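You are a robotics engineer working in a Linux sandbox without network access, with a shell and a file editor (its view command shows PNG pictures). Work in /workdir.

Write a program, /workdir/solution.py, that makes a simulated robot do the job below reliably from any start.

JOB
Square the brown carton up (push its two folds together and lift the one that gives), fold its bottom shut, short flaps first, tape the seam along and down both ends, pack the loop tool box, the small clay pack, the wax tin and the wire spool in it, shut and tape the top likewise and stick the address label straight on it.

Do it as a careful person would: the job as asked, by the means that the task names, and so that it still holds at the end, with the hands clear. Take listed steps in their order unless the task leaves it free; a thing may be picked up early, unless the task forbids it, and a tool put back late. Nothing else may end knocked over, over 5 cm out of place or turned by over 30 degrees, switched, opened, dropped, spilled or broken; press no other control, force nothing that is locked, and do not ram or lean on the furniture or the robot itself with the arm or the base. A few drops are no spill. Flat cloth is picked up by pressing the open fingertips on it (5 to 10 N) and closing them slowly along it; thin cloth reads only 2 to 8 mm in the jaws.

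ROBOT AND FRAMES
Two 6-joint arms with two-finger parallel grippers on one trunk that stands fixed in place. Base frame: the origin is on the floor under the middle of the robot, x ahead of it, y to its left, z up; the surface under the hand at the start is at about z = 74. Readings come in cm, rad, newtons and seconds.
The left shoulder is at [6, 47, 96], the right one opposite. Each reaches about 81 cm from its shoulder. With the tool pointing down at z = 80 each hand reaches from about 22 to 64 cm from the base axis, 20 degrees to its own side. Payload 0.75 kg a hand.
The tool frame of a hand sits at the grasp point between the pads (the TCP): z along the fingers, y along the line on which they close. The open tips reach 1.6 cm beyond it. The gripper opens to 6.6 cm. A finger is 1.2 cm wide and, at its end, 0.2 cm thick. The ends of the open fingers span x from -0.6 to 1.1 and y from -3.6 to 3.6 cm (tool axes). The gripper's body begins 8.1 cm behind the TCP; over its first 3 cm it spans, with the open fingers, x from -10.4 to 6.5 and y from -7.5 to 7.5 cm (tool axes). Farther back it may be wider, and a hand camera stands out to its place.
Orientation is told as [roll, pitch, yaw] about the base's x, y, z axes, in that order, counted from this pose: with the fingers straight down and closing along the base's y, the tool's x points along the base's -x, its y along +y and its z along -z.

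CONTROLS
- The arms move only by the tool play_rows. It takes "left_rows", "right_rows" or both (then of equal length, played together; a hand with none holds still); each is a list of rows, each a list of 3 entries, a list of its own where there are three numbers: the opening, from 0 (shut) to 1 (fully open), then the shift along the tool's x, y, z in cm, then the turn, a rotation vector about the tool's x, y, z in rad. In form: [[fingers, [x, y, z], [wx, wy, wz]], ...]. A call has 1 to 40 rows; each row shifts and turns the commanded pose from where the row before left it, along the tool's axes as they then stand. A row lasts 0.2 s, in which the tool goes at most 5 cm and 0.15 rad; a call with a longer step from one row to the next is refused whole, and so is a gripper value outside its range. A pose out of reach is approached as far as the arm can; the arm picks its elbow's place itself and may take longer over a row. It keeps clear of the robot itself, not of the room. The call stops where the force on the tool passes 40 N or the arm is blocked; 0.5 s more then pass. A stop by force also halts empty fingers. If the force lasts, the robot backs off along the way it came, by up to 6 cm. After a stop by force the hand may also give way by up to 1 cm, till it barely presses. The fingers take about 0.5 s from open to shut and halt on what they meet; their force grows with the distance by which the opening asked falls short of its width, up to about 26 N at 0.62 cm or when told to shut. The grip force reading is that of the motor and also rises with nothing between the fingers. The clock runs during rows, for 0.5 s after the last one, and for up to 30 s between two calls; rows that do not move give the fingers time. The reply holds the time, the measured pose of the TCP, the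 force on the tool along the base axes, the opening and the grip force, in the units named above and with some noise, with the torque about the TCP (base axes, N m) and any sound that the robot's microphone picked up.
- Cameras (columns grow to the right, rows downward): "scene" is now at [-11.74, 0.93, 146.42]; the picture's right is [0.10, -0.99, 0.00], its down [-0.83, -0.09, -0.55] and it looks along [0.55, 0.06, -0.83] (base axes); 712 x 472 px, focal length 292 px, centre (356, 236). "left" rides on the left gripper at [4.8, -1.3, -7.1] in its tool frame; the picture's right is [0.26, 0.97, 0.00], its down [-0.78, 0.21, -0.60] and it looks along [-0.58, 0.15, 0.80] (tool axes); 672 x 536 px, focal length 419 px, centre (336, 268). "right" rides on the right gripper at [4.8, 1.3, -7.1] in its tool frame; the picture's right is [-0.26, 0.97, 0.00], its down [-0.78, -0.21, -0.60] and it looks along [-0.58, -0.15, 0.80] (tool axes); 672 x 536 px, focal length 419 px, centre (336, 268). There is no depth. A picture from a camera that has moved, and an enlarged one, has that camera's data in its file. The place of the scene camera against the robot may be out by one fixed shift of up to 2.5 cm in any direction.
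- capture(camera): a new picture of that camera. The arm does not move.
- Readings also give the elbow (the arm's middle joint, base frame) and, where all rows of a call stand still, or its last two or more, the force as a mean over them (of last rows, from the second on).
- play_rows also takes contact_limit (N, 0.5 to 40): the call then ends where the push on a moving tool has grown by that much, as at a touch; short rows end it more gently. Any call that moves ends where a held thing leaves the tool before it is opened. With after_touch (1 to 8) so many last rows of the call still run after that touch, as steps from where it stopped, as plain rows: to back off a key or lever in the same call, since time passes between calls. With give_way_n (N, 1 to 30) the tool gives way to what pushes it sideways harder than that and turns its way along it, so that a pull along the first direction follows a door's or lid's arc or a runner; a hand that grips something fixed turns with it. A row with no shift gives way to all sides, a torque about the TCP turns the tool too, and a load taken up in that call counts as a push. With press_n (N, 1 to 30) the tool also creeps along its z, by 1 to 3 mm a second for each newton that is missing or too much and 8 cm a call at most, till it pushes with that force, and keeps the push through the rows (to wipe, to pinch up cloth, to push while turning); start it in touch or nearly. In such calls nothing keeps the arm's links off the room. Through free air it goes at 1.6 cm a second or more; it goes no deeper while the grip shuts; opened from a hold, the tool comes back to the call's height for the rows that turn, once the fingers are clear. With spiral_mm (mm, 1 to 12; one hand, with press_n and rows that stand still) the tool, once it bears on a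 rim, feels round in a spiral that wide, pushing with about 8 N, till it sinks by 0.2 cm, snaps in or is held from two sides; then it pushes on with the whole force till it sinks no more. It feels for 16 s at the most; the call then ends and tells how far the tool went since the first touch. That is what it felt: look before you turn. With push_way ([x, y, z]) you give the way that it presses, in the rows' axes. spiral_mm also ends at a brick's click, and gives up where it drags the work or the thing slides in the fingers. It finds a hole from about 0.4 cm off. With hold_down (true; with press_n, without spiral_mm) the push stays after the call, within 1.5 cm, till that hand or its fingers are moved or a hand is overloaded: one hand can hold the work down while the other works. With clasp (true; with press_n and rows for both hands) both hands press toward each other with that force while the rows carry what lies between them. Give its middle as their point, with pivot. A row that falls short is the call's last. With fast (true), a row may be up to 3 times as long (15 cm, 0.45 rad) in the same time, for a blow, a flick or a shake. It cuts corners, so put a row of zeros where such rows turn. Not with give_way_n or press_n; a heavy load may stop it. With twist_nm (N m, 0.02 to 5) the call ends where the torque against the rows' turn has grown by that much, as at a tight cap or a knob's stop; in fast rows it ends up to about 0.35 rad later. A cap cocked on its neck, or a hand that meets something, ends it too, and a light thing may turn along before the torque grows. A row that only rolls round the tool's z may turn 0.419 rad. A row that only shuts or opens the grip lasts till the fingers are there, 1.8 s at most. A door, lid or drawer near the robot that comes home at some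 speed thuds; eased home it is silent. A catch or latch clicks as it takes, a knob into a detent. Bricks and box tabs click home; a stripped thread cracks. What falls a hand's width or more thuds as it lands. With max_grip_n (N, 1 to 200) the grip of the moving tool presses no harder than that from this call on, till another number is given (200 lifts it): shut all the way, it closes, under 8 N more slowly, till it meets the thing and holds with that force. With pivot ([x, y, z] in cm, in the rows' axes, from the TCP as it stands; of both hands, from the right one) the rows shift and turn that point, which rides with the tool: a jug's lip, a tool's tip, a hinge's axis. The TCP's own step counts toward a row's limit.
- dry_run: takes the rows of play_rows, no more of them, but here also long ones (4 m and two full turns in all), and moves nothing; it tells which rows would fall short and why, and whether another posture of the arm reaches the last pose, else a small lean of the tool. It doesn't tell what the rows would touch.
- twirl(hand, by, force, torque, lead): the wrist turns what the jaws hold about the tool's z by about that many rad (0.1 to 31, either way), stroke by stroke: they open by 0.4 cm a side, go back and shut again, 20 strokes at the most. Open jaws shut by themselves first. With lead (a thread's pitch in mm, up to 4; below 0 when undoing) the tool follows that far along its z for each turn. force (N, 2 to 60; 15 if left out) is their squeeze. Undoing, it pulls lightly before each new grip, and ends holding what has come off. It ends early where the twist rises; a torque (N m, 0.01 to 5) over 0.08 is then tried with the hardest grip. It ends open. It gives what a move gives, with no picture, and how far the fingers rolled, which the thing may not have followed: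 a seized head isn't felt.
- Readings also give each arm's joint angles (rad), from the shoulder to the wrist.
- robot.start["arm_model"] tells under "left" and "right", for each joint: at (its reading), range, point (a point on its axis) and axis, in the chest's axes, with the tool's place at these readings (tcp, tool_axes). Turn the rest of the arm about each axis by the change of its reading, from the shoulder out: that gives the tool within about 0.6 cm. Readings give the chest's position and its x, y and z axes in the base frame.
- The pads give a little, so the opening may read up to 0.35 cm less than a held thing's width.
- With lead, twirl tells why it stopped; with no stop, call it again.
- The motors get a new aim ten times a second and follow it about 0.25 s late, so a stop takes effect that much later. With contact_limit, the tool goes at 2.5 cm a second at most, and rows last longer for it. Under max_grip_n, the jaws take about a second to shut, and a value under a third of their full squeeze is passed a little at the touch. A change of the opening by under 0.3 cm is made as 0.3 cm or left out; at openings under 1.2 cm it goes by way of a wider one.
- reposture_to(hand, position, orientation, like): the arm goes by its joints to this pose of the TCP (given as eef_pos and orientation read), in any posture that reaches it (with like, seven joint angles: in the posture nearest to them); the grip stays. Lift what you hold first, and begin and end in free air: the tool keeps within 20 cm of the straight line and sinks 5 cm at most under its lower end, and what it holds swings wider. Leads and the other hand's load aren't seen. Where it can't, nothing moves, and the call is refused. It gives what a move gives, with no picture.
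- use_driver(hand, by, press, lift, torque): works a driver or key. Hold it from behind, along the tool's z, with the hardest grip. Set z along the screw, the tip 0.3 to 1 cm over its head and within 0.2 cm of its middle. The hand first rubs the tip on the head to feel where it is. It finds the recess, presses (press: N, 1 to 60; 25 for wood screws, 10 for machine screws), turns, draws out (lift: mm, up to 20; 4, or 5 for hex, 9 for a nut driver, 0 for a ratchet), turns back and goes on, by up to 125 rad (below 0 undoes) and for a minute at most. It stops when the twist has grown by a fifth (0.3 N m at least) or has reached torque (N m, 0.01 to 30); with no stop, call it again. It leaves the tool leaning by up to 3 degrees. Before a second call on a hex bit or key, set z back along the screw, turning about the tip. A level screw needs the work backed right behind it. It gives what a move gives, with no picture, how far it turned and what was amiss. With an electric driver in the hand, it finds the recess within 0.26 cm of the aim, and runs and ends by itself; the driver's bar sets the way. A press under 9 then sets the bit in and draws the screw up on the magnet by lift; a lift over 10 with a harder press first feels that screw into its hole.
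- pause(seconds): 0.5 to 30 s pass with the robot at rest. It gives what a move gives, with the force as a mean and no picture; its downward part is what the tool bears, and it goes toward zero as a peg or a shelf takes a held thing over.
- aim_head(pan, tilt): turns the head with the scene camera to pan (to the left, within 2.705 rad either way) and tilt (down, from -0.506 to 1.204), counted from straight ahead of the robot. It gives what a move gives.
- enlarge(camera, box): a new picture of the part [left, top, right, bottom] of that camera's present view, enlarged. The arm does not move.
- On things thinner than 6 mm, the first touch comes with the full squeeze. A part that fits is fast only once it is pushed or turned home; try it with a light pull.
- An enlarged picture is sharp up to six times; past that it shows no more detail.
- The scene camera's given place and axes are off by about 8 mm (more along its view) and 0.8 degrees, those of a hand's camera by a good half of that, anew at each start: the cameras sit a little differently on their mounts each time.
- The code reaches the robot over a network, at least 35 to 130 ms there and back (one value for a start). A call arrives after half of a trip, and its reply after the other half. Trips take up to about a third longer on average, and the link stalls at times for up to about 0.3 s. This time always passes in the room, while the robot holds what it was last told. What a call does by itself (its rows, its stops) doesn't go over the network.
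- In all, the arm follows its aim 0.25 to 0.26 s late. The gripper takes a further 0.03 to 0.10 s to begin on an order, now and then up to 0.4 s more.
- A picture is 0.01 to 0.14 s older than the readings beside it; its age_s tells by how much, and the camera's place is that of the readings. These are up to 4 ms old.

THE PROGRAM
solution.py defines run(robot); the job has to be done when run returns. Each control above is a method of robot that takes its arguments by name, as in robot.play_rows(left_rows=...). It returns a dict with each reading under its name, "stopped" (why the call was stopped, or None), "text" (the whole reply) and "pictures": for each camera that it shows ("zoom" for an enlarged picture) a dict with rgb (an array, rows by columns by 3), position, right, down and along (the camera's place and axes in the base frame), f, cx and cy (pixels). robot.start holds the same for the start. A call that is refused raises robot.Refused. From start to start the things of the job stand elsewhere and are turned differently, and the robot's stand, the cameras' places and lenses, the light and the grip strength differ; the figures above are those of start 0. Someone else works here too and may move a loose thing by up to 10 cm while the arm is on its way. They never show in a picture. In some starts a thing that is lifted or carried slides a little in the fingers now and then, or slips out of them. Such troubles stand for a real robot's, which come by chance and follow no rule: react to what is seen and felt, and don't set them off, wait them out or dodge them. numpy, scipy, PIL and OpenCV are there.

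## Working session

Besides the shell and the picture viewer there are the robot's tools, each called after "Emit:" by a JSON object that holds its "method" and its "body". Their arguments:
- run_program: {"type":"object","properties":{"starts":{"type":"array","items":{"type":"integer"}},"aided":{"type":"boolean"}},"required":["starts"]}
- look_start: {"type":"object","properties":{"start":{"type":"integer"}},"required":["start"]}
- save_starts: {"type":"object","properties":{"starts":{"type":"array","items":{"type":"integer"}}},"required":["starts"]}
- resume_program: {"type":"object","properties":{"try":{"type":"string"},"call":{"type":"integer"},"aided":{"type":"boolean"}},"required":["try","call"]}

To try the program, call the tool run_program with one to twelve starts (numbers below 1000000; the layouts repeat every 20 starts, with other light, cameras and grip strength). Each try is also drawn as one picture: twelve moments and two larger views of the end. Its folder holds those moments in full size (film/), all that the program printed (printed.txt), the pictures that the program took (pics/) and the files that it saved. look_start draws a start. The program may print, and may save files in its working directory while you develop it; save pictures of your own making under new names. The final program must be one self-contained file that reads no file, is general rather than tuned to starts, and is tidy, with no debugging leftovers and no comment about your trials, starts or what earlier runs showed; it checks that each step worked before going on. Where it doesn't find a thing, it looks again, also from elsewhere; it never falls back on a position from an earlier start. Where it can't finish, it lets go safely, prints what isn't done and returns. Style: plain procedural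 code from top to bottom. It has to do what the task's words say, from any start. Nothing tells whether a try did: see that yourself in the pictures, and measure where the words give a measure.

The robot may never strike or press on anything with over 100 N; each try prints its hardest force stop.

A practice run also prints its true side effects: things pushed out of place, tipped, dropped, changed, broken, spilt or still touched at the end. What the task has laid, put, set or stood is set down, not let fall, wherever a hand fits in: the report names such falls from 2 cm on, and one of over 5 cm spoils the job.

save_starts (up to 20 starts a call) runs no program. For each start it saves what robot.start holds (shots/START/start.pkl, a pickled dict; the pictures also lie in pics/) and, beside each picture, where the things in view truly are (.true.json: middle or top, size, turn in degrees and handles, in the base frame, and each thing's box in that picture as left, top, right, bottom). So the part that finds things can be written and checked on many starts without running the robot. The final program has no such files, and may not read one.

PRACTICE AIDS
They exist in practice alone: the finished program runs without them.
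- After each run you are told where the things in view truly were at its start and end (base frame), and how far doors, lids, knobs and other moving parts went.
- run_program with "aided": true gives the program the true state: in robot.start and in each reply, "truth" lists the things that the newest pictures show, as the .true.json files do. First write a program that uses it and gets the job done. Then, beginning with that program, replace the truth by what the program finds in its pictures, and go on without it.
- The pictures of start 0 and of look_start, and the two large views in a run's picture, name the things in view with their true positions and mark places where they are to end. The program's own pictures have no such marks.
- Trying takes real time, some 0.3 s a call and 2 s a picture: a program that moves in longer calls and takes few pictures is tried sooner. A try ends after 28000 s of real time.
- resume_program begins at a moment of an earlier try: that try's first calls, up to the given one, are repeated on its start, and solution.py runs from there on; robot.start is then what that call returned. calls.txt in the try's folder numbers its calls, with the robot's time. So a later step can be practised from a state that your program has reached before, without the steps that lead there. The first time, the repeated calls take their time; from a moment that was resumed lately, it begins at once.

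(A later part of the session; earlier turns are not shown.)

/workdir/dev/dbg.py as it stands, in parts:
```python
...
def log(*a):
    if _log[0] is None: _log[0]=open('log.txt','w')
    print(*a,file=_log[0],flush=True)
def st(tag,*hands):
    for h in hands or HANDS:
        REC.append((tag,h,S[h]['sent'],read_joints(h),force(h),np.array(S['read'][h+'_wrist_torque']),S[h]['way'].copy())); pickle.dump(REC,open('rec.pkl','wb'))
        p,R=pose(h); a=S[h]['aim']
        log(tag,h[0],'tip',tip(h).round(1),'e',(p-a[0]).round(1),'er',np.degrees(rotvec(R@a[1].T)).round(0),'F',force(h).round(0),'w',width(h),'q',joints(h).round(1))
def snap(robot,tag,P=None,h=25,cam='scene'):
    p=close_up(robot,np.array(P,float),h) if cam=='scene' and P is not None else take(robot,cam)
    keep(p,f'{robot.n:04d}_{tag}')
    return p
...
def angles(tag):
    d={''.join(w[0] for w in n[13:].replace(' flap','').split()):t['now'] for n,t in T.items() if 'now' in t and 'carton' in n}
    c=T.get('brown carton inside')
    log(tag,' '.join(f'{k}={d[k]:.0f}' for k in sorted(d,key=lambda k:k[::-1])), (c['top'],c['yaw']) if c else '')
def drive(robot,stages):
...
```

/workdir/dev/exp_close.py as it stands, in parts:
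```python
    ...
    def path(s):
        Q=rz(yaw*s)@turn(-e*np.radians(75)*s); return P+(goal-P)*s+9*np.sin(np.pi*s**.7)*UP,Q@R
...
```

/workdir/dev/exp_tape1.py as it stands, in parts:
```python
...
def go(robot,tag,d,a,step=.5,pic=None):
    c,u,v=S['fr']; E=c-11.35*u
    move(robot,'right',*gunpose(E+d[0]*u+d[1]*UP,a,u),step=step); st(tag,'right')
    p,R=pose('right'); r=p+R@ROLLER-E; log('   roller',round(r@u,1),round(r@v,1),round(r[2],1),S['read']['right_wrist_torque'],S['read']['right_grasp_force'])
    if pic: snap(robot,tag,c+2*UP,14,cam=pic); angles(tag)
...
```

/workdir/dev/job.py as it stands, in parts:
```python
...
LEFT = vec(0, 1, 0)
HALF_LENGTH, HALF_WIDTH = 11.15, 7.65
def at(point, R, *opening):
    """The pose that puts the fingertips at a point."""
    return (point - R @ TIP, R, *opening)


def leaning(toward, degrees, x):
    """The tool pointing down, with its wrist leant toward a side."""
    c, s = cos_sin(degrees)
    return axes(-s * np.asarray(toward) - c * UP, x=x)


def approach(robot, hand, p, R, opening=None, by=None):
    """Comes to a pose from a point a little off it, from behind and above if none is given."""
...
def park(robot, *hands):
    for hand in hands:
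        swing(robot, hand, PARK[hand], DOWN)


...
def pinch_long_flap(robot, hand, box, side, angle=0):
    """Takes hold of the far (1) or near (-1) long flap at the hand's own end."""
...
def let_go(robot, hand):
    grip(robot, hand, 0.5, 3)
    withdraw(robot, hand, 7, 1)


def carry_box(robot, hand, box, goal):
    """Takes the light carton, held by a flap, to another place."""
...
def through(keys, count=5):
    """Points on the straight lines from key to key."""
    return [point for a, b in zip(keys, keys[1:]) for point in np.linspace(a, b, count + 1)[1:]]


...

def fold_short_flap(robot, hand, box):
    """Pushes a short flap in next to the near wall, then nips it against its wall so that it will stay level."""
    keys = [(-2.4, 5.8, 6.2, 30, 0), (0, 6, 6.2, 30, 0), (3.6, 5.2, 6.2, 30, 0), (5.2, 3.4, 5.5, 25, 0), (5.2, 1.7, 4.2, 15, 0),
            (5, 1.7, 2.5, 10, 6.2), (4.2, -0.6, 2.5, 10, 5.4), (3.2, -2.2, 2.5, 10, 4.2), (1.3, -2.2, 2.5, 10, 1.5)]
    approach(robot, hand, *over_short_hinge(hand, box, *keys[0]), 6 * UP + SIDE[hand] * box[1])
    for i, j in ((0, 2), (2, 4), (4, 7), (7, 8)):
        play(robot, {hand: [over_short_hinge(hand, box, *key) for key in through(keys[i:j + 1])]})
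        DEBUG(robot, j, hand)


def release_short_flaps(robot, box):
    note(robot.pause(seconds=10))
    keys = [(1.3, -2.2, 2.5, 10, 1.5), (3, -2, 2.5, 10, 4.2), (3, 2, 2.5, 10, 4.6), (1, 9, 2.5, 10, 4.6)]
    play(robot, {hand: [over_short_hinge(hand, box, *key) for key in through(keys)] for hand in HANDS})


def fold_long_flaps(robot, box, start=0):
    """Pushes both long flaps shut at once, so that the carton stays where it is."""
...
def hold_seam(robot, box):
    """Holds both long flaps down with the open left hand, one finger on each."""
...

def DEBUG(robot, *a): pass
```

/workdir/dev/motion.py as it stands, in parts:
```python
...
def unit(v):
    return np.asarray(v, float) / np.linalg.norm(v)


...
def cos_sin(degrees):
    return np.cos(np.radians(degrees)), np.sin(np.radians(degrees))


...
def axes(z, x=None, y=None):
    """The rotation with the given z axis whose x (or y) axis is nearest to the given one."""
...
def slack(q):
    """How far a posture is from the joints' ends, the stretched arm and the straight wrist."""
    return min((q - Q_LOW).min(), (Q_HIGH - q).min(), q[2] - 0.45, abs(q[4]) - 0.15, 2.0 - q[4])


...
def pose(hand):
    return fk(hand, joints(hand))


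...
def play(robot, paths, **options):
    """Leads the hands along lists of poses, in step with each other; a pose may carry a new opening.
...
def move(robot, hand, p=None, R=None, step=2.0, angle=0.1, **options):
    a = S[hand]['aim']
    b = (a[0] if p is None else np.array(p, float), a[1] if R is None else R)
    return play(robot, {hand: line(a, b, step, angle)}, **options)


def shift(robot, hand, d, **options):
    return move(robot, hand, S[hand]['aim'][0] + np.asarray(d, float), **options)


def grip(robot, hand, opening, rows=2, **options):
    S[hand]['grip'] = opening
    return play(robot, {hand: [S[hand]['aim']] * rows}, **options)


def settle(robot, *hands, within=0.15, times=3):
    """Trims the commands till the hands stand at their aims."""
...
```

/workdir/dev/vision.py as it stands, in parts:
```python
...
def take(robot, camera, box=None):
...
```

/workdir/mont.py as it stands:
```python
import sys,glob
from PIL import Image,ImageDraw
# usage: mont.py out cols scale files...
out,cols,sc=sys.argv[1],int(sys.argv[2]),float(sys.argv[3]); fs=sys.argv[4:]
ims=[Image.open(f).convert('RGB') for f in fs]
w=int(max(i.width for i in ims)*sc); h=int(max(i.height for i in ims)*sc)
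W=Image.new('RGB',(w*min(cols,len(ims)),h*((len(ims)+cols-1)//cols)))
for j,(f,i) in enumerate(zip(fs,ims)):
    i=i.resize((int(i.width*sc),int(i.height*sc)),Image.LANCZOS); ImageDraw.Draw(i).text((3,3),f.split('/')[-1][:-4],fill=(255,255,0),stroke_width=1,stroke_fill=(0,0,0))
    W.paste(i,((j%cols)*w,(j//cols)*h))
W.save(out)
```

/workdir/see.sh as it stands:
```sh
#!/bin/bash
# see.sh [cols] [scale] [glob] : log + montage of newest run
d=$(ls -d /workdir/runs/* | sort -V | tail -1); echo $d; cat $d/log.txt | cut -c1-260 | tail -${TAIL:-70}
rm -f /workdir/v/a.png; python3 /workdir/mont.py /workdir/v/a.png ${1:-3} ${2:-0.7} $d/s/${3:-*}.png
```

```bash
cd /workdir && cat > /tmp/t.py <<'EOF'
import sys; sys.path.insert(0,'/workdir/dev')
from job import *
np.set_printoptions(precision=2,suppress=True,linewidth=200)
ROLLER=vec(-18.5,-3.17,-.7)
def gunpose(c,a,travel):
    cs,sn=cos_sin(a); R=axes(np.cross(travel,UP),x=UP*cs+travel*sn); return np.array(c)-R@ROLLER,R
for cx in (36,39):
 for th in (0,8,15,20):
  c=vec(cx,-4,91.4); u=rz(th)@LEFT; w=np.cross(u,UP); E=c-11.35*u
  print('cx',cx,'th',th)
  for k in [(-3,-5.5,-35),(1.8,-.3,-35),(10,-3,15),(27,0,35),(25,-5,50)]:
    p,R=gunpose(E+k[0]*u+k[1]*UP,k[2],u); q=ik('right',p,R); print('  ',k,p,q,round(slack(q),2))
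  for a,b in ((.62,.4),(.55,.5),(.7,.45)):
      d=unit(a*w+b*u); lean=np.degrees(np.arcsin(np.hypot(a,b)))
      R=leaning(d,lean,-d); p=c+5.5*w+7*u; q=ik('left',*at(p,R)); print('   hold',a,b,q,round(slack(q),2))
  for lean in (35,45):
    R=leaning(u,lean,u); q=ik('left',*at(c+7.5*u,R)); print('   straddle',lean,q,round(slack(q),2))
EOF
python3 /tmp/t.py
```

```text
cx 36 th 0
   (-3, -5.5, -35) [ 36.7  -31.56  99.24] [ 0.96 -0.02  2.7  -2.13  1.31  0.22] 0.41
   (1.8, -0.3, -35) [ 36.7  -26.76 104.44] [ 1.08 -0.11  2.51 -1.94  1.25 -0.07] 0.6
   (10, -3, 15) [ 36.7   -3.62 107.09] [ 1.33  0.43  1.61 -1.68  1.36 -1.35] 0.64
   (27, 0, 35) [ 36.7   19.66 108.37] [ 1.41  1.19  0.2  -1.54  1.41 -2.37] -0.25
   (25, -5, 50) [ 36.7   21.78 100.72] [ 1.42  1.31  0.2  -1.56  1.42 -2.51] -0.25
   hold 0.62 0.4 [0.62 1.21 0.2  0.83 1.95 1.44] -0.25
   hold 0.55 0.5 [0.61 0.96 0.7  0.82 1.67 1.35] 0.25
   hold 0.7 0.45 [0.59 1.26 0.2  0.98 1.97 1.44] -0.25
   straddle 35 [ 0.81  0.36  1.65  0.61  0.76 -1.13] 0.61
   straddle 45 [ 0.76  0.34  1.77  0.97  0.67 -1.49] 0.52
cx 36 th 8
   (-3, -5.5, -35) [ 40.53 -31.19  99.24] [ 0.72  0.    2.67 -2.5   1.18  0.34] 0.44
   (1.8, -0.3, -35) [ 39.86 -26.44 104.44] [ 0.9  -0.12  2.52 -2.23  1.06  0.04] 0.59
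   (10, -3, 15) [ 36.64  -3.53 107.09] [ 1.31  0.36  1.74 -1.78  1.23 -1.28] 0.77
   (27, 0, 35) [ 33.4   19.53 108.37] [ 1.45  1.18  0.2  -1.52  1.32 -2.38] -0.25
   (25, -5, 50) [ 33.1   21.63 100.72] [ 1.46  1.3   0.2  -1.55  1.32 -2.52] -0.25
   hold 0.62 0.4 [0.61 0.9  0.8  0.8  1.66 1.3 ] 0.32
   hold 0.55 0.5 [0.6  0.78 1.04 0.84 1.47 1.32] 0.44
   hold 0.7 0.45 [0.58 0.96 0.79 0.94 1.7  1.27] 0.26
   straddle 35 [ 0.86  0.31  1.73  0.54  0.64 -0.94] 0.49
   straddle 45 [ 0.82  0.28  1.86  0.97  0.52 -1.37] 0.37
cx 36 th 15
   (-3, -5.5, -35) [ 43.81 -30.44  99.24] [ 0.55  0.05  2.6  -2.82  1.1   0.46] 0.24
   (1.8, -0.3, -35) [ 42.57 -25.8  104.44] [ 0.75 -0.09  2.49 -2.52  0.93  0.2 ] 0.54
   (10, -3, 15) [ 36.58  -3.46 107.09] [ 1.28  0.3   1.83 -1.88  1.11 -1.2 ] 0.89
   (27, 0, 35) [ 30.55  19.04 108.37] [ 1.48  1.17  0.2  -1.5   1.23 -2.39] -0.25
   (25, -5, 50) [ 30.    21.09 100.72] [ 1.5   1.3   0.2  -1.54  1.24 -2.52] -0.25
   hold 0.62 0.4 [0.61 0.76 1.07 0.83 1.48 1.29] 0.46
   hold 0.55 0.5 [0.61 0.66 1.26 0.88 1.31 1.33] 0.56
   hold 0.7 0.45 [0.57 0.81 1.08 0.96 1.53 1.22] 0.42
   straddle 35 [ 0.91  0.28  1.78  0.44  0.56 -0.71] 0.41
   straddle 45 [ 0.88  0.24  1.92  0.92  0.38 -1.2 ] 0.23
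cx 36 th 20
   (-3, -5.5, -35) [ 46.08 -29.66  99.24] [ 0.46  0.1   2.53 -3.02  1.05  0.55] 0.04
   (1.8, -0.3, -35) [ 44.44 -25.15 104.44] [ 0.65 -0.06  2.45 -2.74  0.86  0.34] 0.32
   (10, -3, 15) [ 36.53  -3.41 107.09] [ 1.26  0.26  1.89 -1.97  1.03 -1.14] 0.88
   (27, 0, 35) [ 28.56  18.48 108.37] [ 1.51  1.03  0.46 -1.54  1.16 -2.26] 0.01
   (25, -5, 50) [ 27.84  20.47 100.72] [ 1.52  1.3   0.2  -1.54  1.17 -2.53] -0.25
   hold 0.62 0.4 [0.61 0.68 1.23 0.85 1.37 1.3 ] 0.54
   hold 0.55 0.5 [0.61 0.59 1.39 0.91 1.21 1.33] 0.63
   hold 0.7 0.45 [0.57 0.72 1.24 1.   1.42 1.2 ] 0.5
   straddle 35 [ 0.95  0.26  1.8   0.32  0.51 -0.51] 0.36
   straddle 45 [ 0.93  0.23  1.95  0.81  0.29 -1.  ] 0.14
cx 39 th 0
   (-3, -5.5, -35) [ 39.7  -31.56  99.24] [ 0.84  0.03  2.63 -2.24  1.26  0.24] 0.47
   (1.8, -0.3, -35) [ 39.7  -26.76 104.44] [ 0.97 -0.07  2.46 -2.03  1.18 -0.05] 0.65
   (10, -3, 15) [ 39.7   -3.62 107.09] [ 1.26  0.45  1.57 -1.71  1.3  -1.36] 0.7
   (27, 0, 35) [ 39.7   19.66 108.37] [ 1.37  1.19  0.2  -1.53  1.37 -2.37] -0.25
   (25, -5, 50) [ 39.7   21.78 100.72] [ 1.37  1.31  0.2  -1.56  1.37 -2.51] -0.25
   hold 0.62 0.4 [0.6  1.22 0.2  0.83 1.97 1.41] -0.25
   hold 0.55 0.5 [0.58 1.22 0.2  0.85 1.86 1.52] -0.25
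   hold 0.7 0.45 [0.57 1.26 0.2  0.98 1.99 1.42] -0.25
   straddle 35 [ 0.76  0.43  1.54  0.6   0.82 -1.15] 0.67
   straddle 45 [ 0.71  0.4   1.67  0.93  0.73 -1.47] 0.58
cx 39 th 8
   (-3, -5.5, -35) [ 43.53 -31.19  99.24] [ 0.63  0.06  2.59 -2.59  1.14  0.36] 0.46
   (1.8, -0.3, -35) [ 42.86 -26.44 104.44] [ 0.81 -0.06  2.45 -2.32  1.    0.09] 0.66
   (10, -3, 15) [ 39.64  -3.53 107.09] [ 1.24  0.38  1.69 -1.81  1.16 -1.28] 0.84
   (27, 0, 35) [ 36.4   19.53 108.37] [ 1.41  1.18  0.2  -1.51  1.27 -2.38] -0.25
   (25, -5, 50) [ 36.1   21.63 100.72] [ 1.42  1.3   0.2  -1.55  1.28 -2.52] -0.25
   hold 0.62 0.4 [0.58 1.11 0.4  0.82 1.81 1.43] -0.05
   hold 0.55 0.5 [0.57 0.9  0.82 0.83 1.56 1.38] 0.32
   hold 0.7 0.45 [0.55 1.2  0.3  0.98 1.86 1.45] -0.15
   straddle 35 [ 0.81  0.37  1.63  0.55  0.7  -0.97] 0.55
   straddle 45 [ 0.77  0.34  1.77  0.94  0.57 -1.36] 0.42
cx 39 th 15
   (-3, -5.5, -35) [ 46.81 -30.44  99.24] [ 0.49  0.11  2.5  -2.88  1.06  0.48] 0.17
   (1.8, -0.3, -35) [ 45.57 -25.8  104.44] [ 0.67 -0.03  2.41 -2.6   0.88  0.25] 0.45
   (10, -3, 15) [ 39.58  -3.46 107.09] [ 1.21  0.32  1.79 -1.92  1.05 -1.2 ] 0.9
   (27, 0, 35) [ 33.55  19.04 108.37] [ 1.44  1.17  0.2  -1.49  1.18 -2.4 ] -0.25
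   (25, -5, 50) [ 33.    21.09 100.72] [ 1.45  1.3   0.2  -1.54  1.19 -2.52] -0.25
   hold 0.62 0.4 [0.58 0.88 0.86 0.82 1.58 1.35] 0.35
   hold 0.55 0.5 [0.57 0.76 1.09 0.86 1.39 1.37] 0.46
   hold 0.7 0.45 [0.54 0.92 0.86 0.96 1.61 1.29] 0.3
   straddle 35 [ 0.85  0.34  1.69  0.46  0.6  -0.77] 0.45
   straddle 45 [ 0.82  0.3   1.84  0.9   0.44 -1.21] 0.29
cx 39 th 20
   (-3, -5.5, -35) [ 49.08 -29.66  99.24] [ 0.41  0.16  2.43 -3.07  1.01  0.57] -0.02
   (1.8, -0.3, -35) [ 47.44 -25.15 104.44] [ 0.59  0.01  2.36 -2.82  0.83  0.39] 0.24
   (10, -3, 15) [ 39.53  -3.41 107.09] [ 1.19  0.29  1.85 -2.02  0.97 -1.13] 0.82
   (27, 0, 35) [ 31.56  18.48 108.37] [ 1.46  1.07  0.39 -1.52  1.11 -2.31] -0.06
   (25, -5, 50) [ 30.84  20.47 100.72] [ 1.47  1.3   0.2  -1.53  1.12 -2.53] -0.25
   hold 0.62 0.4 [0.58 0.78 1.05 0.83 1.45 1.34] 0.45
   hold 0.55 0.5 [0.58 0.67 1.24 0.88 1.28 1.37] 0.55
   hold 0.7 0.45 [0.54 0.82 1.06 0.98 1.49 1.26] 0.41
   straddle 35 [ 0.89  0.32  1.72  0.36  0.55 -0.59] 0.4
   straddle 45 [ 0.87  0.28  1.87  0.82  0.34 -1.05] 0.19
```

```bash
cd /workdir && cat > /tmp/t.py <<'EOF'
import sys; sys.path.insert(0,'/workdir/dev')
from job import *
np.set_printoptions(precision=2,suppress=True,linewidth=200)
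ROLLER=vec(-18.5,-3.17,-.7)
def gunpose(c,a,travel):
    cs,sn=cos_sin(a); R=axes(np.cross(travel,UP),x=UP*cs+travel*sn); return np.array(c)-R@ROLLER,R
for z in (91.4,84.3):
 for cx in (33,36,38):
  for th in (10,15,20,25):
   for cy in (-10,-8,-6):
    c=vec(cx,cy,z); u=rz(th)@LEFT; w=np.cross(u,UP); E=c-11.35*u
    qs=[ik('right',*gunpose(E+k[0]*u+k[1]*UP,k[2],u)) for k in [(-2.5,-5.5,-32),(24.5,0,38),(24,-5,47)]]
    a,b=.6,.45
    d=unit(a*w+b*u); lean=np.degrees(np.arcsin(np.hypot(a,b)))
    R=leaning(d,lean,-d); p=c+5.5*w+7*u; q=ik('left',*at(p,R))
    m=min(3.054+qs[0][3] if qs[0][3]<0 else -1,qs[1][2]-.45,qs[2][2]-.45,q[2]-.45)
    if m>.15: print(z,cx,cy,th,'j4',round(qs[0][3],2),'elbowR',round(qs[1][2],2),round(qs[2][2],2),'L',round(q[2],2),'min',round(m,2),'wrist',(gunpose(E+24*u-5*UP,47,u)[0]-20*w))
EOF
python3 /tmp/t.py
```

```text
91.4 33 -10 10 j4 -2.72 elbowR 0.91 0.82 L 0.87 min 0.33 wrist [  9.82  10.3  101.34]
91.4 33 -8 15 j4 -2.86 elbowR 0.92 0.84 L 1.16 min 0.2 wrist [  8.14  10.2  101.34]
84.3 33 -10 10 j4 -2.77 elbowR 1.0 0.84 L 0.94 min 0.29 wrist [ 9.82 10.3  94.24]
84.3 33 -8 15 j4 -2.89 elbowR 1.02 0.86 L 1.21 min 0.16 wrist [ 8.14 10.2  94.24]
84.3 33 -6 15 j4 -2.79 elbowR 0.83 0.61 L 1.29 min 0.16 wrist [ 8.14 12.2  94.24]
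84.3 36 -10 10 j4 -2.86 elbowR 0.98 0.81 L 0.69 min 0.2 wrist [12.82 10.3  94.24]
```

```bash
cd /workdir && python3 - <<'EOF'
s=open('dev/job.py').read()
s=s.replace("(1.3, -2.2, 2.5, 10, 1.5)]\n    approach","(1.3, -2.6, 2.5, 10, 1.35)]\n    approach").replace("(3.2, -2.2, 2.5, 10, 4.2)","(3.2, -2.6, 2.5, 10, 4.2)").replace("keys = [(1.3, -2.2, 2.5, 10, 1.5),","keys = [(1.3, -2.6, 2.5, 10, 1.35),")
s=s.replace("def DEBUG(robot, *a): pass",'''ROLLER, ROLL, GUN_LOAD = vec(-18.5, -3.17, -0.7), vec(-7.8, 2.8, -0.7), (3.8, vec(-8.5, 1.4, -0.4))


def gun_facing(yaw, pitch, lean):
    c, s = cos_sin(lean)
    return rz(yaw) @ ry(pitch) @ axes([1, 0, 0], x=[0, s, c])


def gun_rising(handle, yaw):
    """The way from the gun lying on its side to the gun standing on its nose, the table bearing it all the while."""
    path = []
    for turned, pitch, lean, dx, dy in through([(-90, 90, -90, 0, 0), (-63, 50, -75, 4, -1), (-40, 20, -42, 9, -1)], 10):
        R = gun_facing(yaw + turned, pitch, lean)
        z, p = R[2], handle + rz(yaw - 5) @ vec(dx, dy, 0)
        flat = vec(z[0], z[1], 0) / (np.hypot(z[0], z[1]) + 0.02)
        p[2] = TABLE + 0.2 - min((c - r * flat - 2.7 * np.sign(z[2]) * UP) @ z for c, r in ((ROLLER, 1.25), (ROLL, 5.3)))
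        path.append((p, R))
    return path


def take_gun(robot, handle, yaw):
    approach(robot, 'right', handle + 4 * UP, rz(yaw) @ DOWN, 0.8, 8 * UP)
    move(robot, 'right', handle, step=1)
    grip(robot, 'right', 0, 4)
    play(robot, {'right': gun_rising(handle, yaw)})
    S['right']['load'] = GUN_LOAD
    move(robot, 'right', S['right']['aim'][0] + vec(-3, 0, 14), gun_facing(-25, 5, -15))


def return_gun(robot, handle, yaw):
    path = gun_rising(handle, yaw)[::-1] + [(handle, rz(yaw) @ DOWN)]
    move(robot, 'right', path[0][0] + vec(-3, 0, 14), gun_facing(-25, 5, -15))
    move(robot, 'right', *path[0])
    S['right']['load'] = None
    play(robot, {'right': path})
    grip(robot, 'right', 0.8, 3)
    shift(robot, 'right', 12 * UP)


def roller_pose(box, along, height, lean):
    """The pose that puts the gun's roller at a place measured from the right end of the seam."""
    c, u, w = box
    R = axes(w, x=np.array(cos_sin(lean)) @ [UP, u])
    return c + (along - HALF_LENGTH - 0.2) * u + (height + 0.2) * UP - R @ ROLLER, R


def roll(robot, box, *keys):
    for key in keys:
        move(robot, 'right', *roller_pose(box, *key), step=0.5, angle=0.05)
        DEBUG(robot, key, 'right')


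def hold_far_flap(robot, box):
    """Bears on the carton with the left hand, beside the gun's way."""
    c, u, w = box
    side = unit(0.6 * w + 0.45 * u)
    R = leaning(side, 48, -side)
    approach(robot, 'left', *at(c + 6 * w + 8 * u + 1.5 * UP, R), 0.25, 5 * UP + 3 * u)
    shift(robot, 'left', -3 * UP, step=0.5)


def DEBUG(robot, *a): pass''')
open('dev/job.py','w').write(s)
EOF
cat > solution.py <<'EOF'
import sys; sys.path.insert(0,'/workdir/dev')
from dbg import *
import job; from job import *
G=vec(1.0,.3,0); V=vec(34,-7,88)
def DEBUG(robot,tag,*hands):
    st(tag,*hands)
    if S.get('box') is not None:
        c,u,w=S['box']; p,R=pose('right'); r=p+R@ROLLER-(c-11.35*u+.2*UP); log('   roller',round(r@u,1),round(r@w,1),round(r[2],1),S['read']['right_wrist_torque'])
    if S.get('pics'): snap(robot,str(tag).replace(' ',''),V,19)
    else: take(robot,'scene')
    angles(tag)
job.DEBUG=DEBUG
def hinge(name): t=TT['brown carton '+name]; return np.array(t['pivot'])+G
def frame(robot,end='bottom'):
    take(robot,'scene')
    b,f=hinge(f'back {end} flap'),hinge(f'front {end} flap'); ax=np.array(TT[f'brown carton back {end} flap']['axis'])
    u=unit(ax*[1,1,0]*np.sign(ax[1])); w=np.cross(u,UP); c=min(b,f,key=lambda p:p@w)+7.65*w; log('frame',c,np.degrees(np.arctan2(-u[0],u[1]))); return c,u,w
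def stand(robot): pass
def place(robot):
    box=frame(robot); u=rz(11)@LEFT; goal=vec(33.5,-9.5,box[0][2]),u,np.cross(u,UP)
    pinch_long_flap(robot,'left',box,-1); let_go(robot,'right'); shift(robot,'right',-5*box[1]+3*UP); carry_box(robot,'left',box,goal); DEBUG(robot,'placed','left')
def shortr(robot):
    fold_short_flap(robot,'right',frame(robot))
def shortl(robot):
    let_go(robot,'left'); box=frame(robot)
    fold_short_flap(robot,'left',box); release_short_flaps(robot,box); DEBUG(robot,'rest')
def longs(robot):
    fold_long_flaps(robot,frame(robot)); park(robot,'right'); hold_seam(robot,frame(robot)); DEBUG(robot,'held','left')
def gun(robot):
    take_gun(robot,vec(40.8,-45.15,76.3),5); box=S['box']=frame(robot); S['pics']=1
    move(robot,'right',*roller_pose(box,-3,-5.5,-32)); settle(robot,'right'); DEBUG(robot,'ready','right'); log(S['right']['trim'])
def tape1(robot):
    box=S['box']
    roll(robot,box,(1.8,-5.5,-32),(1.8,-.3,-32),(1,.6,-15),(2,.3,0),(3,-1,15),(10,-1,15))
def side(robot):
    box=S['box']; shift(robot,'left',4*UP+5*box[1]); hold_far_flap(robot,box); DEBUG(robot,'side','left')
def tape2(robot):
    box=S['box']
    roll(robot,box,(21,-1,25),(22.5,-.5,40),(23.5,-.5,44),(23,-2,46),(22.3,-5,46),(22.3,-5,25),(26,-3,25))
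def run(robot): drive(robot,[stand,place,shortr,shortl,longs,gun,tape1,side,tape2])
EOF
echo "036_start6 stand" > resume.txt
```

```text
(no output)
```

Emit:
{"method": "resume_program", "body": {"try": "036_start6", "call": 142, "aided": true}}

```text
start 6: the program ran to its end; ended at 382 s after 118 calls; force stops 6, the hardest at 52 N; side effects: kit gun is still touched; picture: runs/058_start6/film.png
truly, at the start (base frame, cm): brown carton middle [43.0, -10.7, 74.2], turned -80.0 degrees; loop tool box middle [42.2, 18.3, 75.2], turned 100.0 degrees; brown carton inside top [38.9, -11.4, 81.8], turned -80.0 degrees; small clay pack middle [31.9, 14.1, 75.6], turned -54.0 degrees; wax tin middle [39.5, 36.2, 75.3], turned -137.0 degrees; wire spool middle [30.4, 30.6, 75.7], turned 36.0 degrees; address label middle [55.0, 20.1, 81.5], turned -83.0 degrees; brown carton left bottom flap middle [34.3, -8.7, 74.8], turned to 0.0 degrees (shut 90.0, open 0.0); lid middle [41.0, 47.5, 84.6], turned -90.0 degrees; brown carton front bottom flap middle [34.5, -12.2, 74.2], turned to 0.0 degrees (shut 90.0, open 0.0); brown carton left wall middle [42.4, -7.2, 74.8], turned to 2.0 degrees (shut 90.0, open 0.0); brown carton left top flap middle [50.5, -5.8, 74.8], turned to 0.0 degrees (shut 90.0, open 0.0); brown carton front top flap middle [51.5, -9.2, 74.2], turned to 0.0 degrees (shut 90.0, open 0.0); shellac tub middle [41.0, 47.5, 79.4], turned -90.0 degrees; brown carton back bottom flap middle [37.1, -27.0, 75.1], turned to 0.0 degrees (shut 90.0, open 0.0); brown carton back wall middle [45.6, -25.5, 75.1], turned to 178.0 degrees (shut 90.0, open 0.0)
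truly, at the end (base frame, cm): brown carton middle [29.1, 1.3, 87.1], turned -106.0 degrees; loop tool box middle [42.2, 18.4, 75.2], turned 100.0 degrees; brown carton inside top [36.5, -0.6, 91.2], turned -106.0 degrees; small clay pack middle [32.0, 16.1, 75.6], turned -51.0 degrees; wax tin middle [39.5, 36.2, 75.3], turned -137.0 degrees; wire spool middle [30.4, 30.6, 75.7], turned 36.0 degrees; address label middle [55.0, 20.1, 81.5], turned -83.0 degrees; red tape gun middle [33.9, 9.2, 105.9], turned -56.0 degrees; brown carton back bottom flap middle [43.9, -3.1, 95.7], turned to -1.4 degrees (shut 90.0, open 0.0); brown carton left bottom flap middle [39.7, 10.3, 94.5], turned to -4.2 degrees (shut 90.0, open 0.0); brown carton back wall middle [43.7, -3.6, 87.1], turned to 92.6 degrees (shut 90.0, open 0.0); brown carton front bottom flap middle [29.2, 1.8, 95.7], turned to -0.6 degrees (shut 90.0, open 0.0); brown carton right bottom flap middle [34.6, -8.1, 91.5], turned to 96.1 degrees (shut 90.0, open 0.0); brown carton right wall middle [33.3, -11.9, 87.8], turned to 87.4 degrees (shut 90.0, open 0.0); brown carton back top flap middle [43.4, -4.1, 78.4], turned to 1.5 degrees (shut 90.0, open 0.0); brown carton front top flap middle [28.9, 0.7, 78.4], turned to -0.2 degrees (shut 90.0, open 0.0)
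truly, parts that move: brown carton left bottom flap turns from 90 (shut) to 0 (open) degrees: 0 at the start, -19.8 to 99.3 on the way, -4.2 at the end; brown carton front bottom flap turns from 90 (shut) to 0 (open) degrees: 0 at the start, -2.2 to 5 on the way, -0.6 at the end; brown carton left wall turns from 90 (shut) to 0 (open) degrees: 2 at the start, 2 to 96 on the way, 87.4 at the end; brown carton left top flap turns from 90 (shut) to 0 (open) degrees: 0 at the start, 0 to 0.8 on the way, 0.8 at the end; brown carton front top flap turns from 90 (shut) to 0 (open) degrees: 0 at the start, -11.4 to 1.4 on the way, -0.2 at the end; brown carton back bottom flap turns from 90 (shut) to 0 (open) degrees: 0 at the start, -5.4 to 5.4 on the way, -1.4 at the end; brown carton back wall turns from 90 (shut) to 0 (open) degrees: 178 at the start, 84 to 178 on the way, 92.6 at the end; brown carton right bottom flap turns from 90 (shut) to 0 (open) degrees: 0 at the start, 0 to 172 on the way, 96.1 at the end
```

```bash
cd /workdir && TAIL=100 ./see.sh 4 0.5
```

```text
/workdir/runs/058_start6
placed bb=1 fb=0 lb=0 rb=0 ft=1 lt=0 bw=99 lw=81 rw=81 ([32.8, -9.8, 90.6], -80.0)
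== done place call 157 t 213.3
frame [33.72 -9.42 91.2 ] 10.407711312490058
2 r tip [ 29.3 -18.4  96. ] e [ 0.3 -0.4  0. ] er [-0. -0. -0.] F [-3. -9. -0.] w 0.0 q [ 0.6 -0.1  2.1  0.6  1.   0.2]
2 bb=-1 fb=0 lb=0 rb=37 ft=1 rt=0 bw=93 lw=87 rw=87 ([32.8, -9.8, 90.6], -80.0)
4 r tip [ 30.5 -15.8  93.2] e [-0.1  0.2  0.7] er [ 1. -0.  0.] F [-8. -5.  7.] w 0.0 q [0.8 0.1 1.9 0.3 1.  0.5]
4 bb=-5 fb=-1 lb=0 rb=71 ft=-2 rt=0 bw=94 lw=86 rw=86 ([33.3, -9.5, 90.6], -79.0)
7 r tip [ 33.2 -19.1  89.5] e [0.1 0.6 1.6] er [ 2. -1. -1.] F [-3. -1. 25.] w 4.3 q [0.7 0.1 1.9 0.2 1.  0.4]
7 bb=-2 fb=-0 lb=0 rb=107 ft=-2 rt=0 bw=91 lw=89 rw=89 ([33.3, -9.5, 90.6], -79.0)
8 r tip [ 33.3 -20.   89.1] e [0.1 0.2 1. ] er [ 1. -1. -0.] F [ 1.  2. 14.] w 1.56 q [0.7 0.1 1.9 0.2 1.  0.4]
8 bb=-2 fb=3 lb=0 rb=147 ft=-2 rt=0 bw=86 lw=94 rw=94 ([33.2, -9.4, 90.6], -78.0)
== done shortr call 168 t 230.0
frame [34.06 -9.02 91.2 ] 12.65255650055797
  [174] STOP stopped in row 8 (right hand): the held thing left the tool; the commanded pose is now the measured one
  [175] STOP stopped in row 2 (right hand): the held thing left the tool; the commanded pose is now the measured one
  [176] STOP stopped in row 1 (right hand): the held thing left the tool; the commanded pose is now the measured one
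2 l tip [27.  -2.  97.9] e [0.6 1.  1.9] er [-1. -1.  1.] F [-5. 26. 12.] w 0.0 q [ 1.1  0.2  1.6  0.1  0.8 -1.8]
2 bb=-2 fb=4 lb=2 rb=145 ft=-3 rt=0 bw=90 lw=90 rw=90 ([34.3, -11.2, 91.5], -77.0)
  [179] STOP stopped in row 4 (left hand): the force on the tool passed its limit at 40 N (the readings are from after the stop); the commanded pose is now the mea
4 l tip [27.6 -2.6 98.4] e [0. 0. 0.] er [0. 0. 0.] F [-0.  1.  6.] w 0.0 q [ 1.1  0.3  1.5  0.1  0.8 -1.8]
4 bb=-2 fb=4 lb=3 rb=167 ft=-3 rt=0 bw=88 lw=92 rw=92 ([34.8, -11.7, 91.6], -78.0)
  [181] STOP stopped in row 3 (left hand): the force on the tool passed its limit at 52 N (the readings are from after the stop); the commanded pose is now the mea
7 l tip [29.2 -2.  98.3] e [0. 0. 0.] er [0. 0. 0.] F [2. 4. 8.] w 2.33 q [ 1.1  0.4  1.3  0.1  1.1 -1.8]
7 bb=-2 fb=5 lb=0 rb=168 ft=-4 rt=0 bw=84 lw=96 rw=96 ([35.9, -12.6, 91.6], -81.0)
  [183] STOP stopped in row 4 (left hand): the force on the tool passed its limit at 50 N (the readings are from after the stop); the commanded pose is now the mea
8 l tip [29.8 -0.7 96.5] e [0. 0. 0.] er [0. 0. 0.] F [-1.  3.  4.] w 3.2 q [ 1.1  0.4  1.4  0.1  1.1 -1.8]
8 bb=-2 fb=3 lb=3 rb=150 ft=-5 rt=0 bw=85 lw=95 rw=95 ([36.6, -12.8, 91.0], -83.0)
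rest l tip [ 28.9   2.5 100.3] e [-0.  -0.   0.9] er [-1. -1.  1.] F [ 0. -0. -3.] w 4.56 q [ 1.1  0.4  1.2  0.   1.4 -1.8]
rest r tip [ 34.1 -21.8  99.7] e [-0.2 -0.1  0.3] er [ 1. -0. -0.] F [-0. -0. -4.] w 4.56 q [0.6 0.  1.7 0.2 1.3 0.4]
rest bb=-1 fb=-2 lb=40 rb=96 lt=0 rt=0 bw=90 lw=90 rw=90 ([36.1, -10.2, 90.6], -79.0)
== done shortl call 187 t 263.5
frame [37.11 -9.94 91.2 ] 10.972240237811643
20 l tip [45.6 -7.7 96.5] e [ 1.9  1.  -0.1] er [ 0. -1.  2.] F [16. -6.  1.] w 0.0 q [0.8 0.8 0.8 0.6 1.  0.6]
20 r tip [ 29.4 -10.9  97.2] e [-1.1  0.3  0.6] er [0. 0. 1.] F [-14.  -7.   4.] w 0.0 q [ 0.7 -0.   2.1  0.9  0.8  0.1]
20 bb=4 fb=2 lb=40 rb=96 bt=2 ft=-0 bw=91 lw=89 rw=89 ([36.6, -9.1, 90.6], -74.0)
60 l tip [47.5 -5.4 96.5] e [6.7 3.9 2.3] er [-1. -3.  8.] F [32. -1. 10.] w 0.0 q [0.8 0.7 1.  0.6 0.8 0.6]
60 r tip [31.6 -9.5 97.2] e [-2.1  1.1  2.9] er [ 3. -2.  3.] F [-28. -16.  23.] w 0.0 q [ 0.7  0.1  2.   1.   0.8 -0. ]
60 bb=5 fb=2 lb=40 rb=96 bt=10 ft=-11 bw=92 lw=88 rw=88 ([38.6, -7.1, 90.5], -70.0)
  [203] STOP stopped in row 3 (right hand): the force on the tool passed its limit at 40 N (the readings are from after the stop); the commanded pose is now the me
103 l tip [47.8 -5.  97. ] e [0. 0. 0.] er [0. 0. 0.] F [-6.  6. -1.] w 0.0 q [0.8 0.7 1.  0.6 0.8 0.6]
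103 r tip [31.9 -9.4 96.7] e [0. 0. 0.] er [0. 0. 0.] F [3. 2. 0.] w 0.0 q [ 0.7  0.1  2.   1.   0.8 -0. ]
103 bb=5 fb=1 lb=40 rb=96 bt=0 ft=-1 bw=92 lw=88 rw=88 ([39.0, -6.7, 90.6], -69.0)
  [206] STOP stopped in row 5 (left hand): the force on the tool passed its limit at 40 N (the readings are from after the stop); the commanded pose is now the mea
frame [40.64 -5.91 91.2 ] 22.972721330828662
held l tip [38.   0.8 91.3] e [ 0.2 -0.2  1.1] er [-1. -1. -0.] F [ 1. -2.  6.] w 4.62 q [0.9 0.3 1.8 0.8 0.3 2.2]
held bb=1 fb=1 lb=92 rb=96 bt=1 ft=-0 lt=0 bw=92 lw=88 ([39.7, -6.2, 90.6], -67.0)
== done longs call 217 t 313.3
frame [40.64 -5.91 91.2 ] 22.972721330828662
  [227] TEXT ['right hand out of reach, approached as far as the arm can: row 9 (row 9: joint 4 at its end (1 is at the shoulder); short by 1.4 cm and 0.087 rad)']
ready r tip [ 53.  -31.4 100.6] e [0. 0. 0.] er [0. 0. 0.] F [ 1.  0. -2.] w 2.18 q [ 0.3  0.2  2.4 -3.1  0.9  0.5]
   roller -4.2 0.3 -5.1 [0.0, -0.18, 0.0]
ready bb=1 fb=1 lb=99 rb=96 bt=1 lt=0 bw=92 lw=88 ([39.7, -6.2, 90.6], -67.0)
[0. 0. 0. 0. 0. 0.]
== done gun call 229 t 333.5
(1.8, -5.5, -32) r tip [ 51.8 -26.2 100.6] e [ 0.4 -0.7  0.4] er [-0. -1. -2.] F [-3. -7. -2.] w 2.19 q [ 0.5  0.2  2.3 -3.   1.   0.5]
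   roller 0.9 0.7 -5.2 [-0.4, -0.33, 0.02]
(1.8, -5.5, -32) bb=1 fb=1 lb=97 rb=96 bt=1 lt=0 bw=93 lw=87 ([38.8, -3.9, 90.6], -67.0)
(1.8, -0.3, -32) r tip [ 51.8 -25.9 105. ] e [ 0.4 -0.4 -0.4] er [-1. -0. -1.] F [  1.  -3. -10.] w 2.19 q [ 0.5  0.   2.3 -3.   0.8  0.5]
   roller 1.1 0.4 -0.8 [-0.44, -0.33, 0.0]
(1.8, -0.3, -32) bb=1 fb=1 lb=97 rb=96 bt=1 lt=0 bw=93 lw=87 ([38.7, -3.9, 90.6], -68.0)
(1, 0.6, -15) r tip [ 50.  -21.8 109.1] e [ 0.2  0.  -0.2] er [-0. -0. -0.] F [ 0. -0. -9.] w 2.19 q [ 0.6 -0.   2.2 -2.8  0.6 -0. ]
   roller 0.9 0.2 0.4 [0.08, -0.16, -0.02]
(1, 0.6, -15) bb=1 fb=1 lb=98 rb=96 bt=1 lt=0 bw=93 lw=87 ([38.7, -3.9, 90.6], -68.0)
(2, 0.3, 0) r tip [ 47.6 -16.5 110.9] e [-0.   0.   0.5] er [-0. -1.  0.] F [-4. -4. -4.] w 2.18 q [ 0.8 -0.   2.1 -2.5  0.7 -0.6]
   roller 1.8 0.3 0.7 [0.04, 0.06, 0.03]
(2, 0.3, 0) bb=1 fb=1 lb=98 rb=96 bt=1 lt=0 bw=93 lw=87 ([38.7, -3.9, 90.6], -68.0)
(3, -1, 15) r tip [ 45.3 -11.1 110.8] e [ 0.  -0.   1.4] er [-1. -3.  0.] F [-3. -5. -0.] w 2.18 q [ 1.   0.1  2.1 -2.3  0.8 -1. ]
   roller 2.1 0.9 0.5 [-0.17, 0.0, 0.02]
(3, -1, 15) bb=1 fb=1 lb=99 rb=96 bt=1 lt=0 bw=93 lw=87 ([38.7, -3.9, 90.6], -68.0)
(10, -1, 15) r tip [ 42.5  -4.2 110.2] e [-0.1  0.4  0.8] er [-0. -2.  1.] F [-3. -6. -4.] w 2.18 q [ 1.1  0.2  1.9 -2.1  0.9 -1.1]
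   roller 10.0 0.7 -0.2 [0.1, 0.12, 0.2]
(10, -1, 15) bb=1 fb=1 lb=99 rb=97 bt=1 lt=0 bw=93 lw=87 ([38.7, -3.9, 90.6], -68.0)
== done tape1 call 241 t 353.2
  [245] STOP stopped in row 4 (left hand): the force on the tool passed its limit at 42 N (the readings are from after the stop); the commanded pose is now the mea
side l tip [43.6  3.  98.6] e [0. 0. 0.] er [0. 0. 0.] F [-2. -0. -0.] w 1.63 q [0.6 0.7 1.1 0.9 1.4 1.4]
   roller 10.3 0.9 0.0 [0.09, 0.05, 0.08]
side bb=-0 fb=1 lb=59 rb=96 bt=1 lt=0 bw=92 lw=88 ([40.7, -6.8, 90.7], -69.0)
== done side call 246 t 360.6
(21, -1, 25) r tip [ 37.    8.4 111.1] e [ 0.1 -0.1  2.3] er [-0. -4.  0.] F [ -1. -10.  -3.] w 2.18 q [ 1.3  0.5  1.4 -1.9  1.  -1.6]
   roller 20.2 1.3 1.5 [0.0, 0.06, -0.04]
(21, -1, 25) bb=-1 fb=1 lb=18 rb=96 bt=3 lt=1 bw=93 lw=87 rw=87 
(22.5, -0.5, 40) r tip [ 34.7  14.  109.7] e [ 0.1 -0.1  2.3] er [-1. -5.  0.] F [ -2. -12.  -4.] w 2.18 q [ 1.4  0.7  1.1 -1.8  1.  -2. ]
   roller 21.7 1.2 2.3 [0.12, 0.07, 0.1]
(22.5, -0.5, 40) bb=-1 fb=1 lb=1 rb=96 bt=3 lt=1 bw=93 lw=87 ([35.0, -1.3, 91.0], -109.0)
(23.5, -0.5, 44) r tip [ 33.9  16.  109.3] e [ 0.1 -0.   2.6] er [-1. -5.  0.] F [ -2. -12.  -4.] w 2.18 q [ 1.4  0.8  1.  -1.8  1.  -2.1]
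   roller 22.8 1.2 2.6 [0.09, 0.02, 0.15]
(23.5, -0.5, 44) bb=-1 fb=1 lb=-7 rb=96 bt=3 lt=1 bw=93 lw=87 ([35.0, -1.2, 91.0], -109.0)
(23, -2, 46) r tip [ 33.8  16.1 107.6] e [0.1 0.  2.7] er [-1. -5.  0.] F [ 0.  0. -0.] w 2.18 q [ 1.4  0.8  1.  -1.8  1.  -2.1]
   roller 22.4 1.3 1.2 [0.12, 0.22, 0.06]
(23, -2, 46) bb=-1 fb=1 lb=-12 rb=96 bt=3 lt=1 bw=93 lw=87 ([35.0, -1.2, 91.0], -109.0)
(22.3, -5, 46) r tip [ 34.2  15.7 104.6] e [0.2 0.2 2.8] er [-0. -5.  1.] F [ 1.  1. -0.] w 2.18 q [ 1.4  0.8  1.1 -1.8  1.1 -2. ]
   roller 21.8 1.5 -1.8 [0.05, 0.16, 0.14]
(22.3, -5, 46) bb=-5 fb=-2 lb=-20 rb=96 bt=3 lt=1 bw=93 lw=87 ([34.7, -1.1, 90.8], -109.0)
(22.3, -5, 25) r tip [ 36.3  10.2 106.2] e [-0.1  0.5  1.4] er [-1. -4.  1.] F [ 2. 10. -7.] w 2.18 q [ 1.4  0.6  1.4 -1.9  1.  -1.5]
   roller 22.0 1.2 -3.4 [0.23, -0.01, -0.17]
(22.3, -5, 25) bb=-1 fb=-1 lb=-2 rb=96 bt=2 lt=1 bw=93 lw=87 ([36.1, -1.7, 90.6], -106.0)
(26, -3, 25) r tip [ 35.   13.3 109.1] e [-0.   0.1  2.2] er [-0. -4.  1.] F [ -1. -10.  -5.] w 2.18 q [ 1.4  0.7  1.2 -1.8  1.  -1.7]
   roller 25.6 1.3 -0.6 [0.13, 0.03, 0.11]
(26, -3, 25) bb=-1 fb=-1 lb=-4 rb=96 lt=1 bw=93 lw=87 rw=87 ([36.5, -0.6, 91.2], -106.0)
== done tape2 call 260 t 382.3
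```

View /workdir/v/a.png

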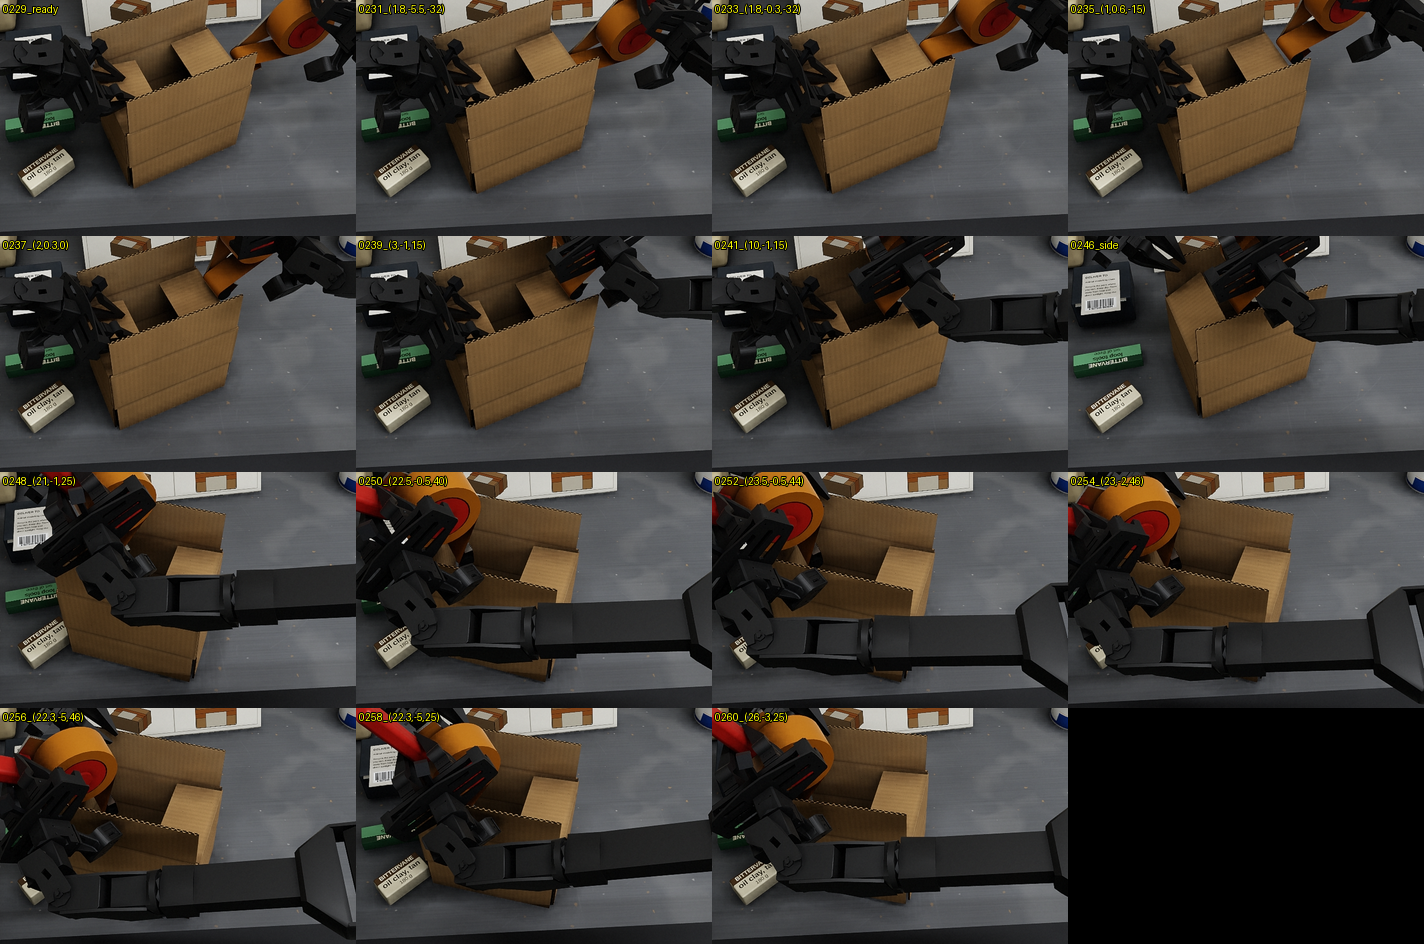

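```bash
cd /workdir && python3 - <<'EOF'
s=open('dev/job.py').read()
s=s.replace("def fold_short_flap(robot, hand, box):","def fold_short_flap(robot, hand, box, aside):")
s=s.replace("keys = [(-2.4, 5.8, 6.2, 30, 0), (0, 6, 6.2, 30, 0), (3.6, 5.2, 6.2, 30, 0), (5.2, 3.4, 5.5, 25, 0), (5.2, 1.7, 4.2, 15, 0),","keys = [(-2.4, 5.8, aside, 30, 0), (0, 6, aside, 30, 0), (3.6, 5.2, aside, 30, 0), (5.2, 3.4, aside - 0.6, 25, 0), (5.2, 1.7, 3, 15, 0),")
open('dev/job.py','w').write(s)
s=open('solution.py').read()
s=s.replace("fold_short_flap(robot,'right',frame(robot))","fold_short_flap(robot,'right',frame(robot),5)").replace("fold_short_flap(robot,'left',box);","fold_short_flap(robot,'left',box,3.2);")
s=s.replace("def longs(robot):\n","def longs(robot):\n    take(robot,'scene'); assert min(TT[f'brown carton {k} bottom flap']['now'] for k in ('left','right'))>80\n")
open('solution.py','w').write(s)
EOF
echo "058_start6 place" > resume.txt
```

```text
(no output)
```

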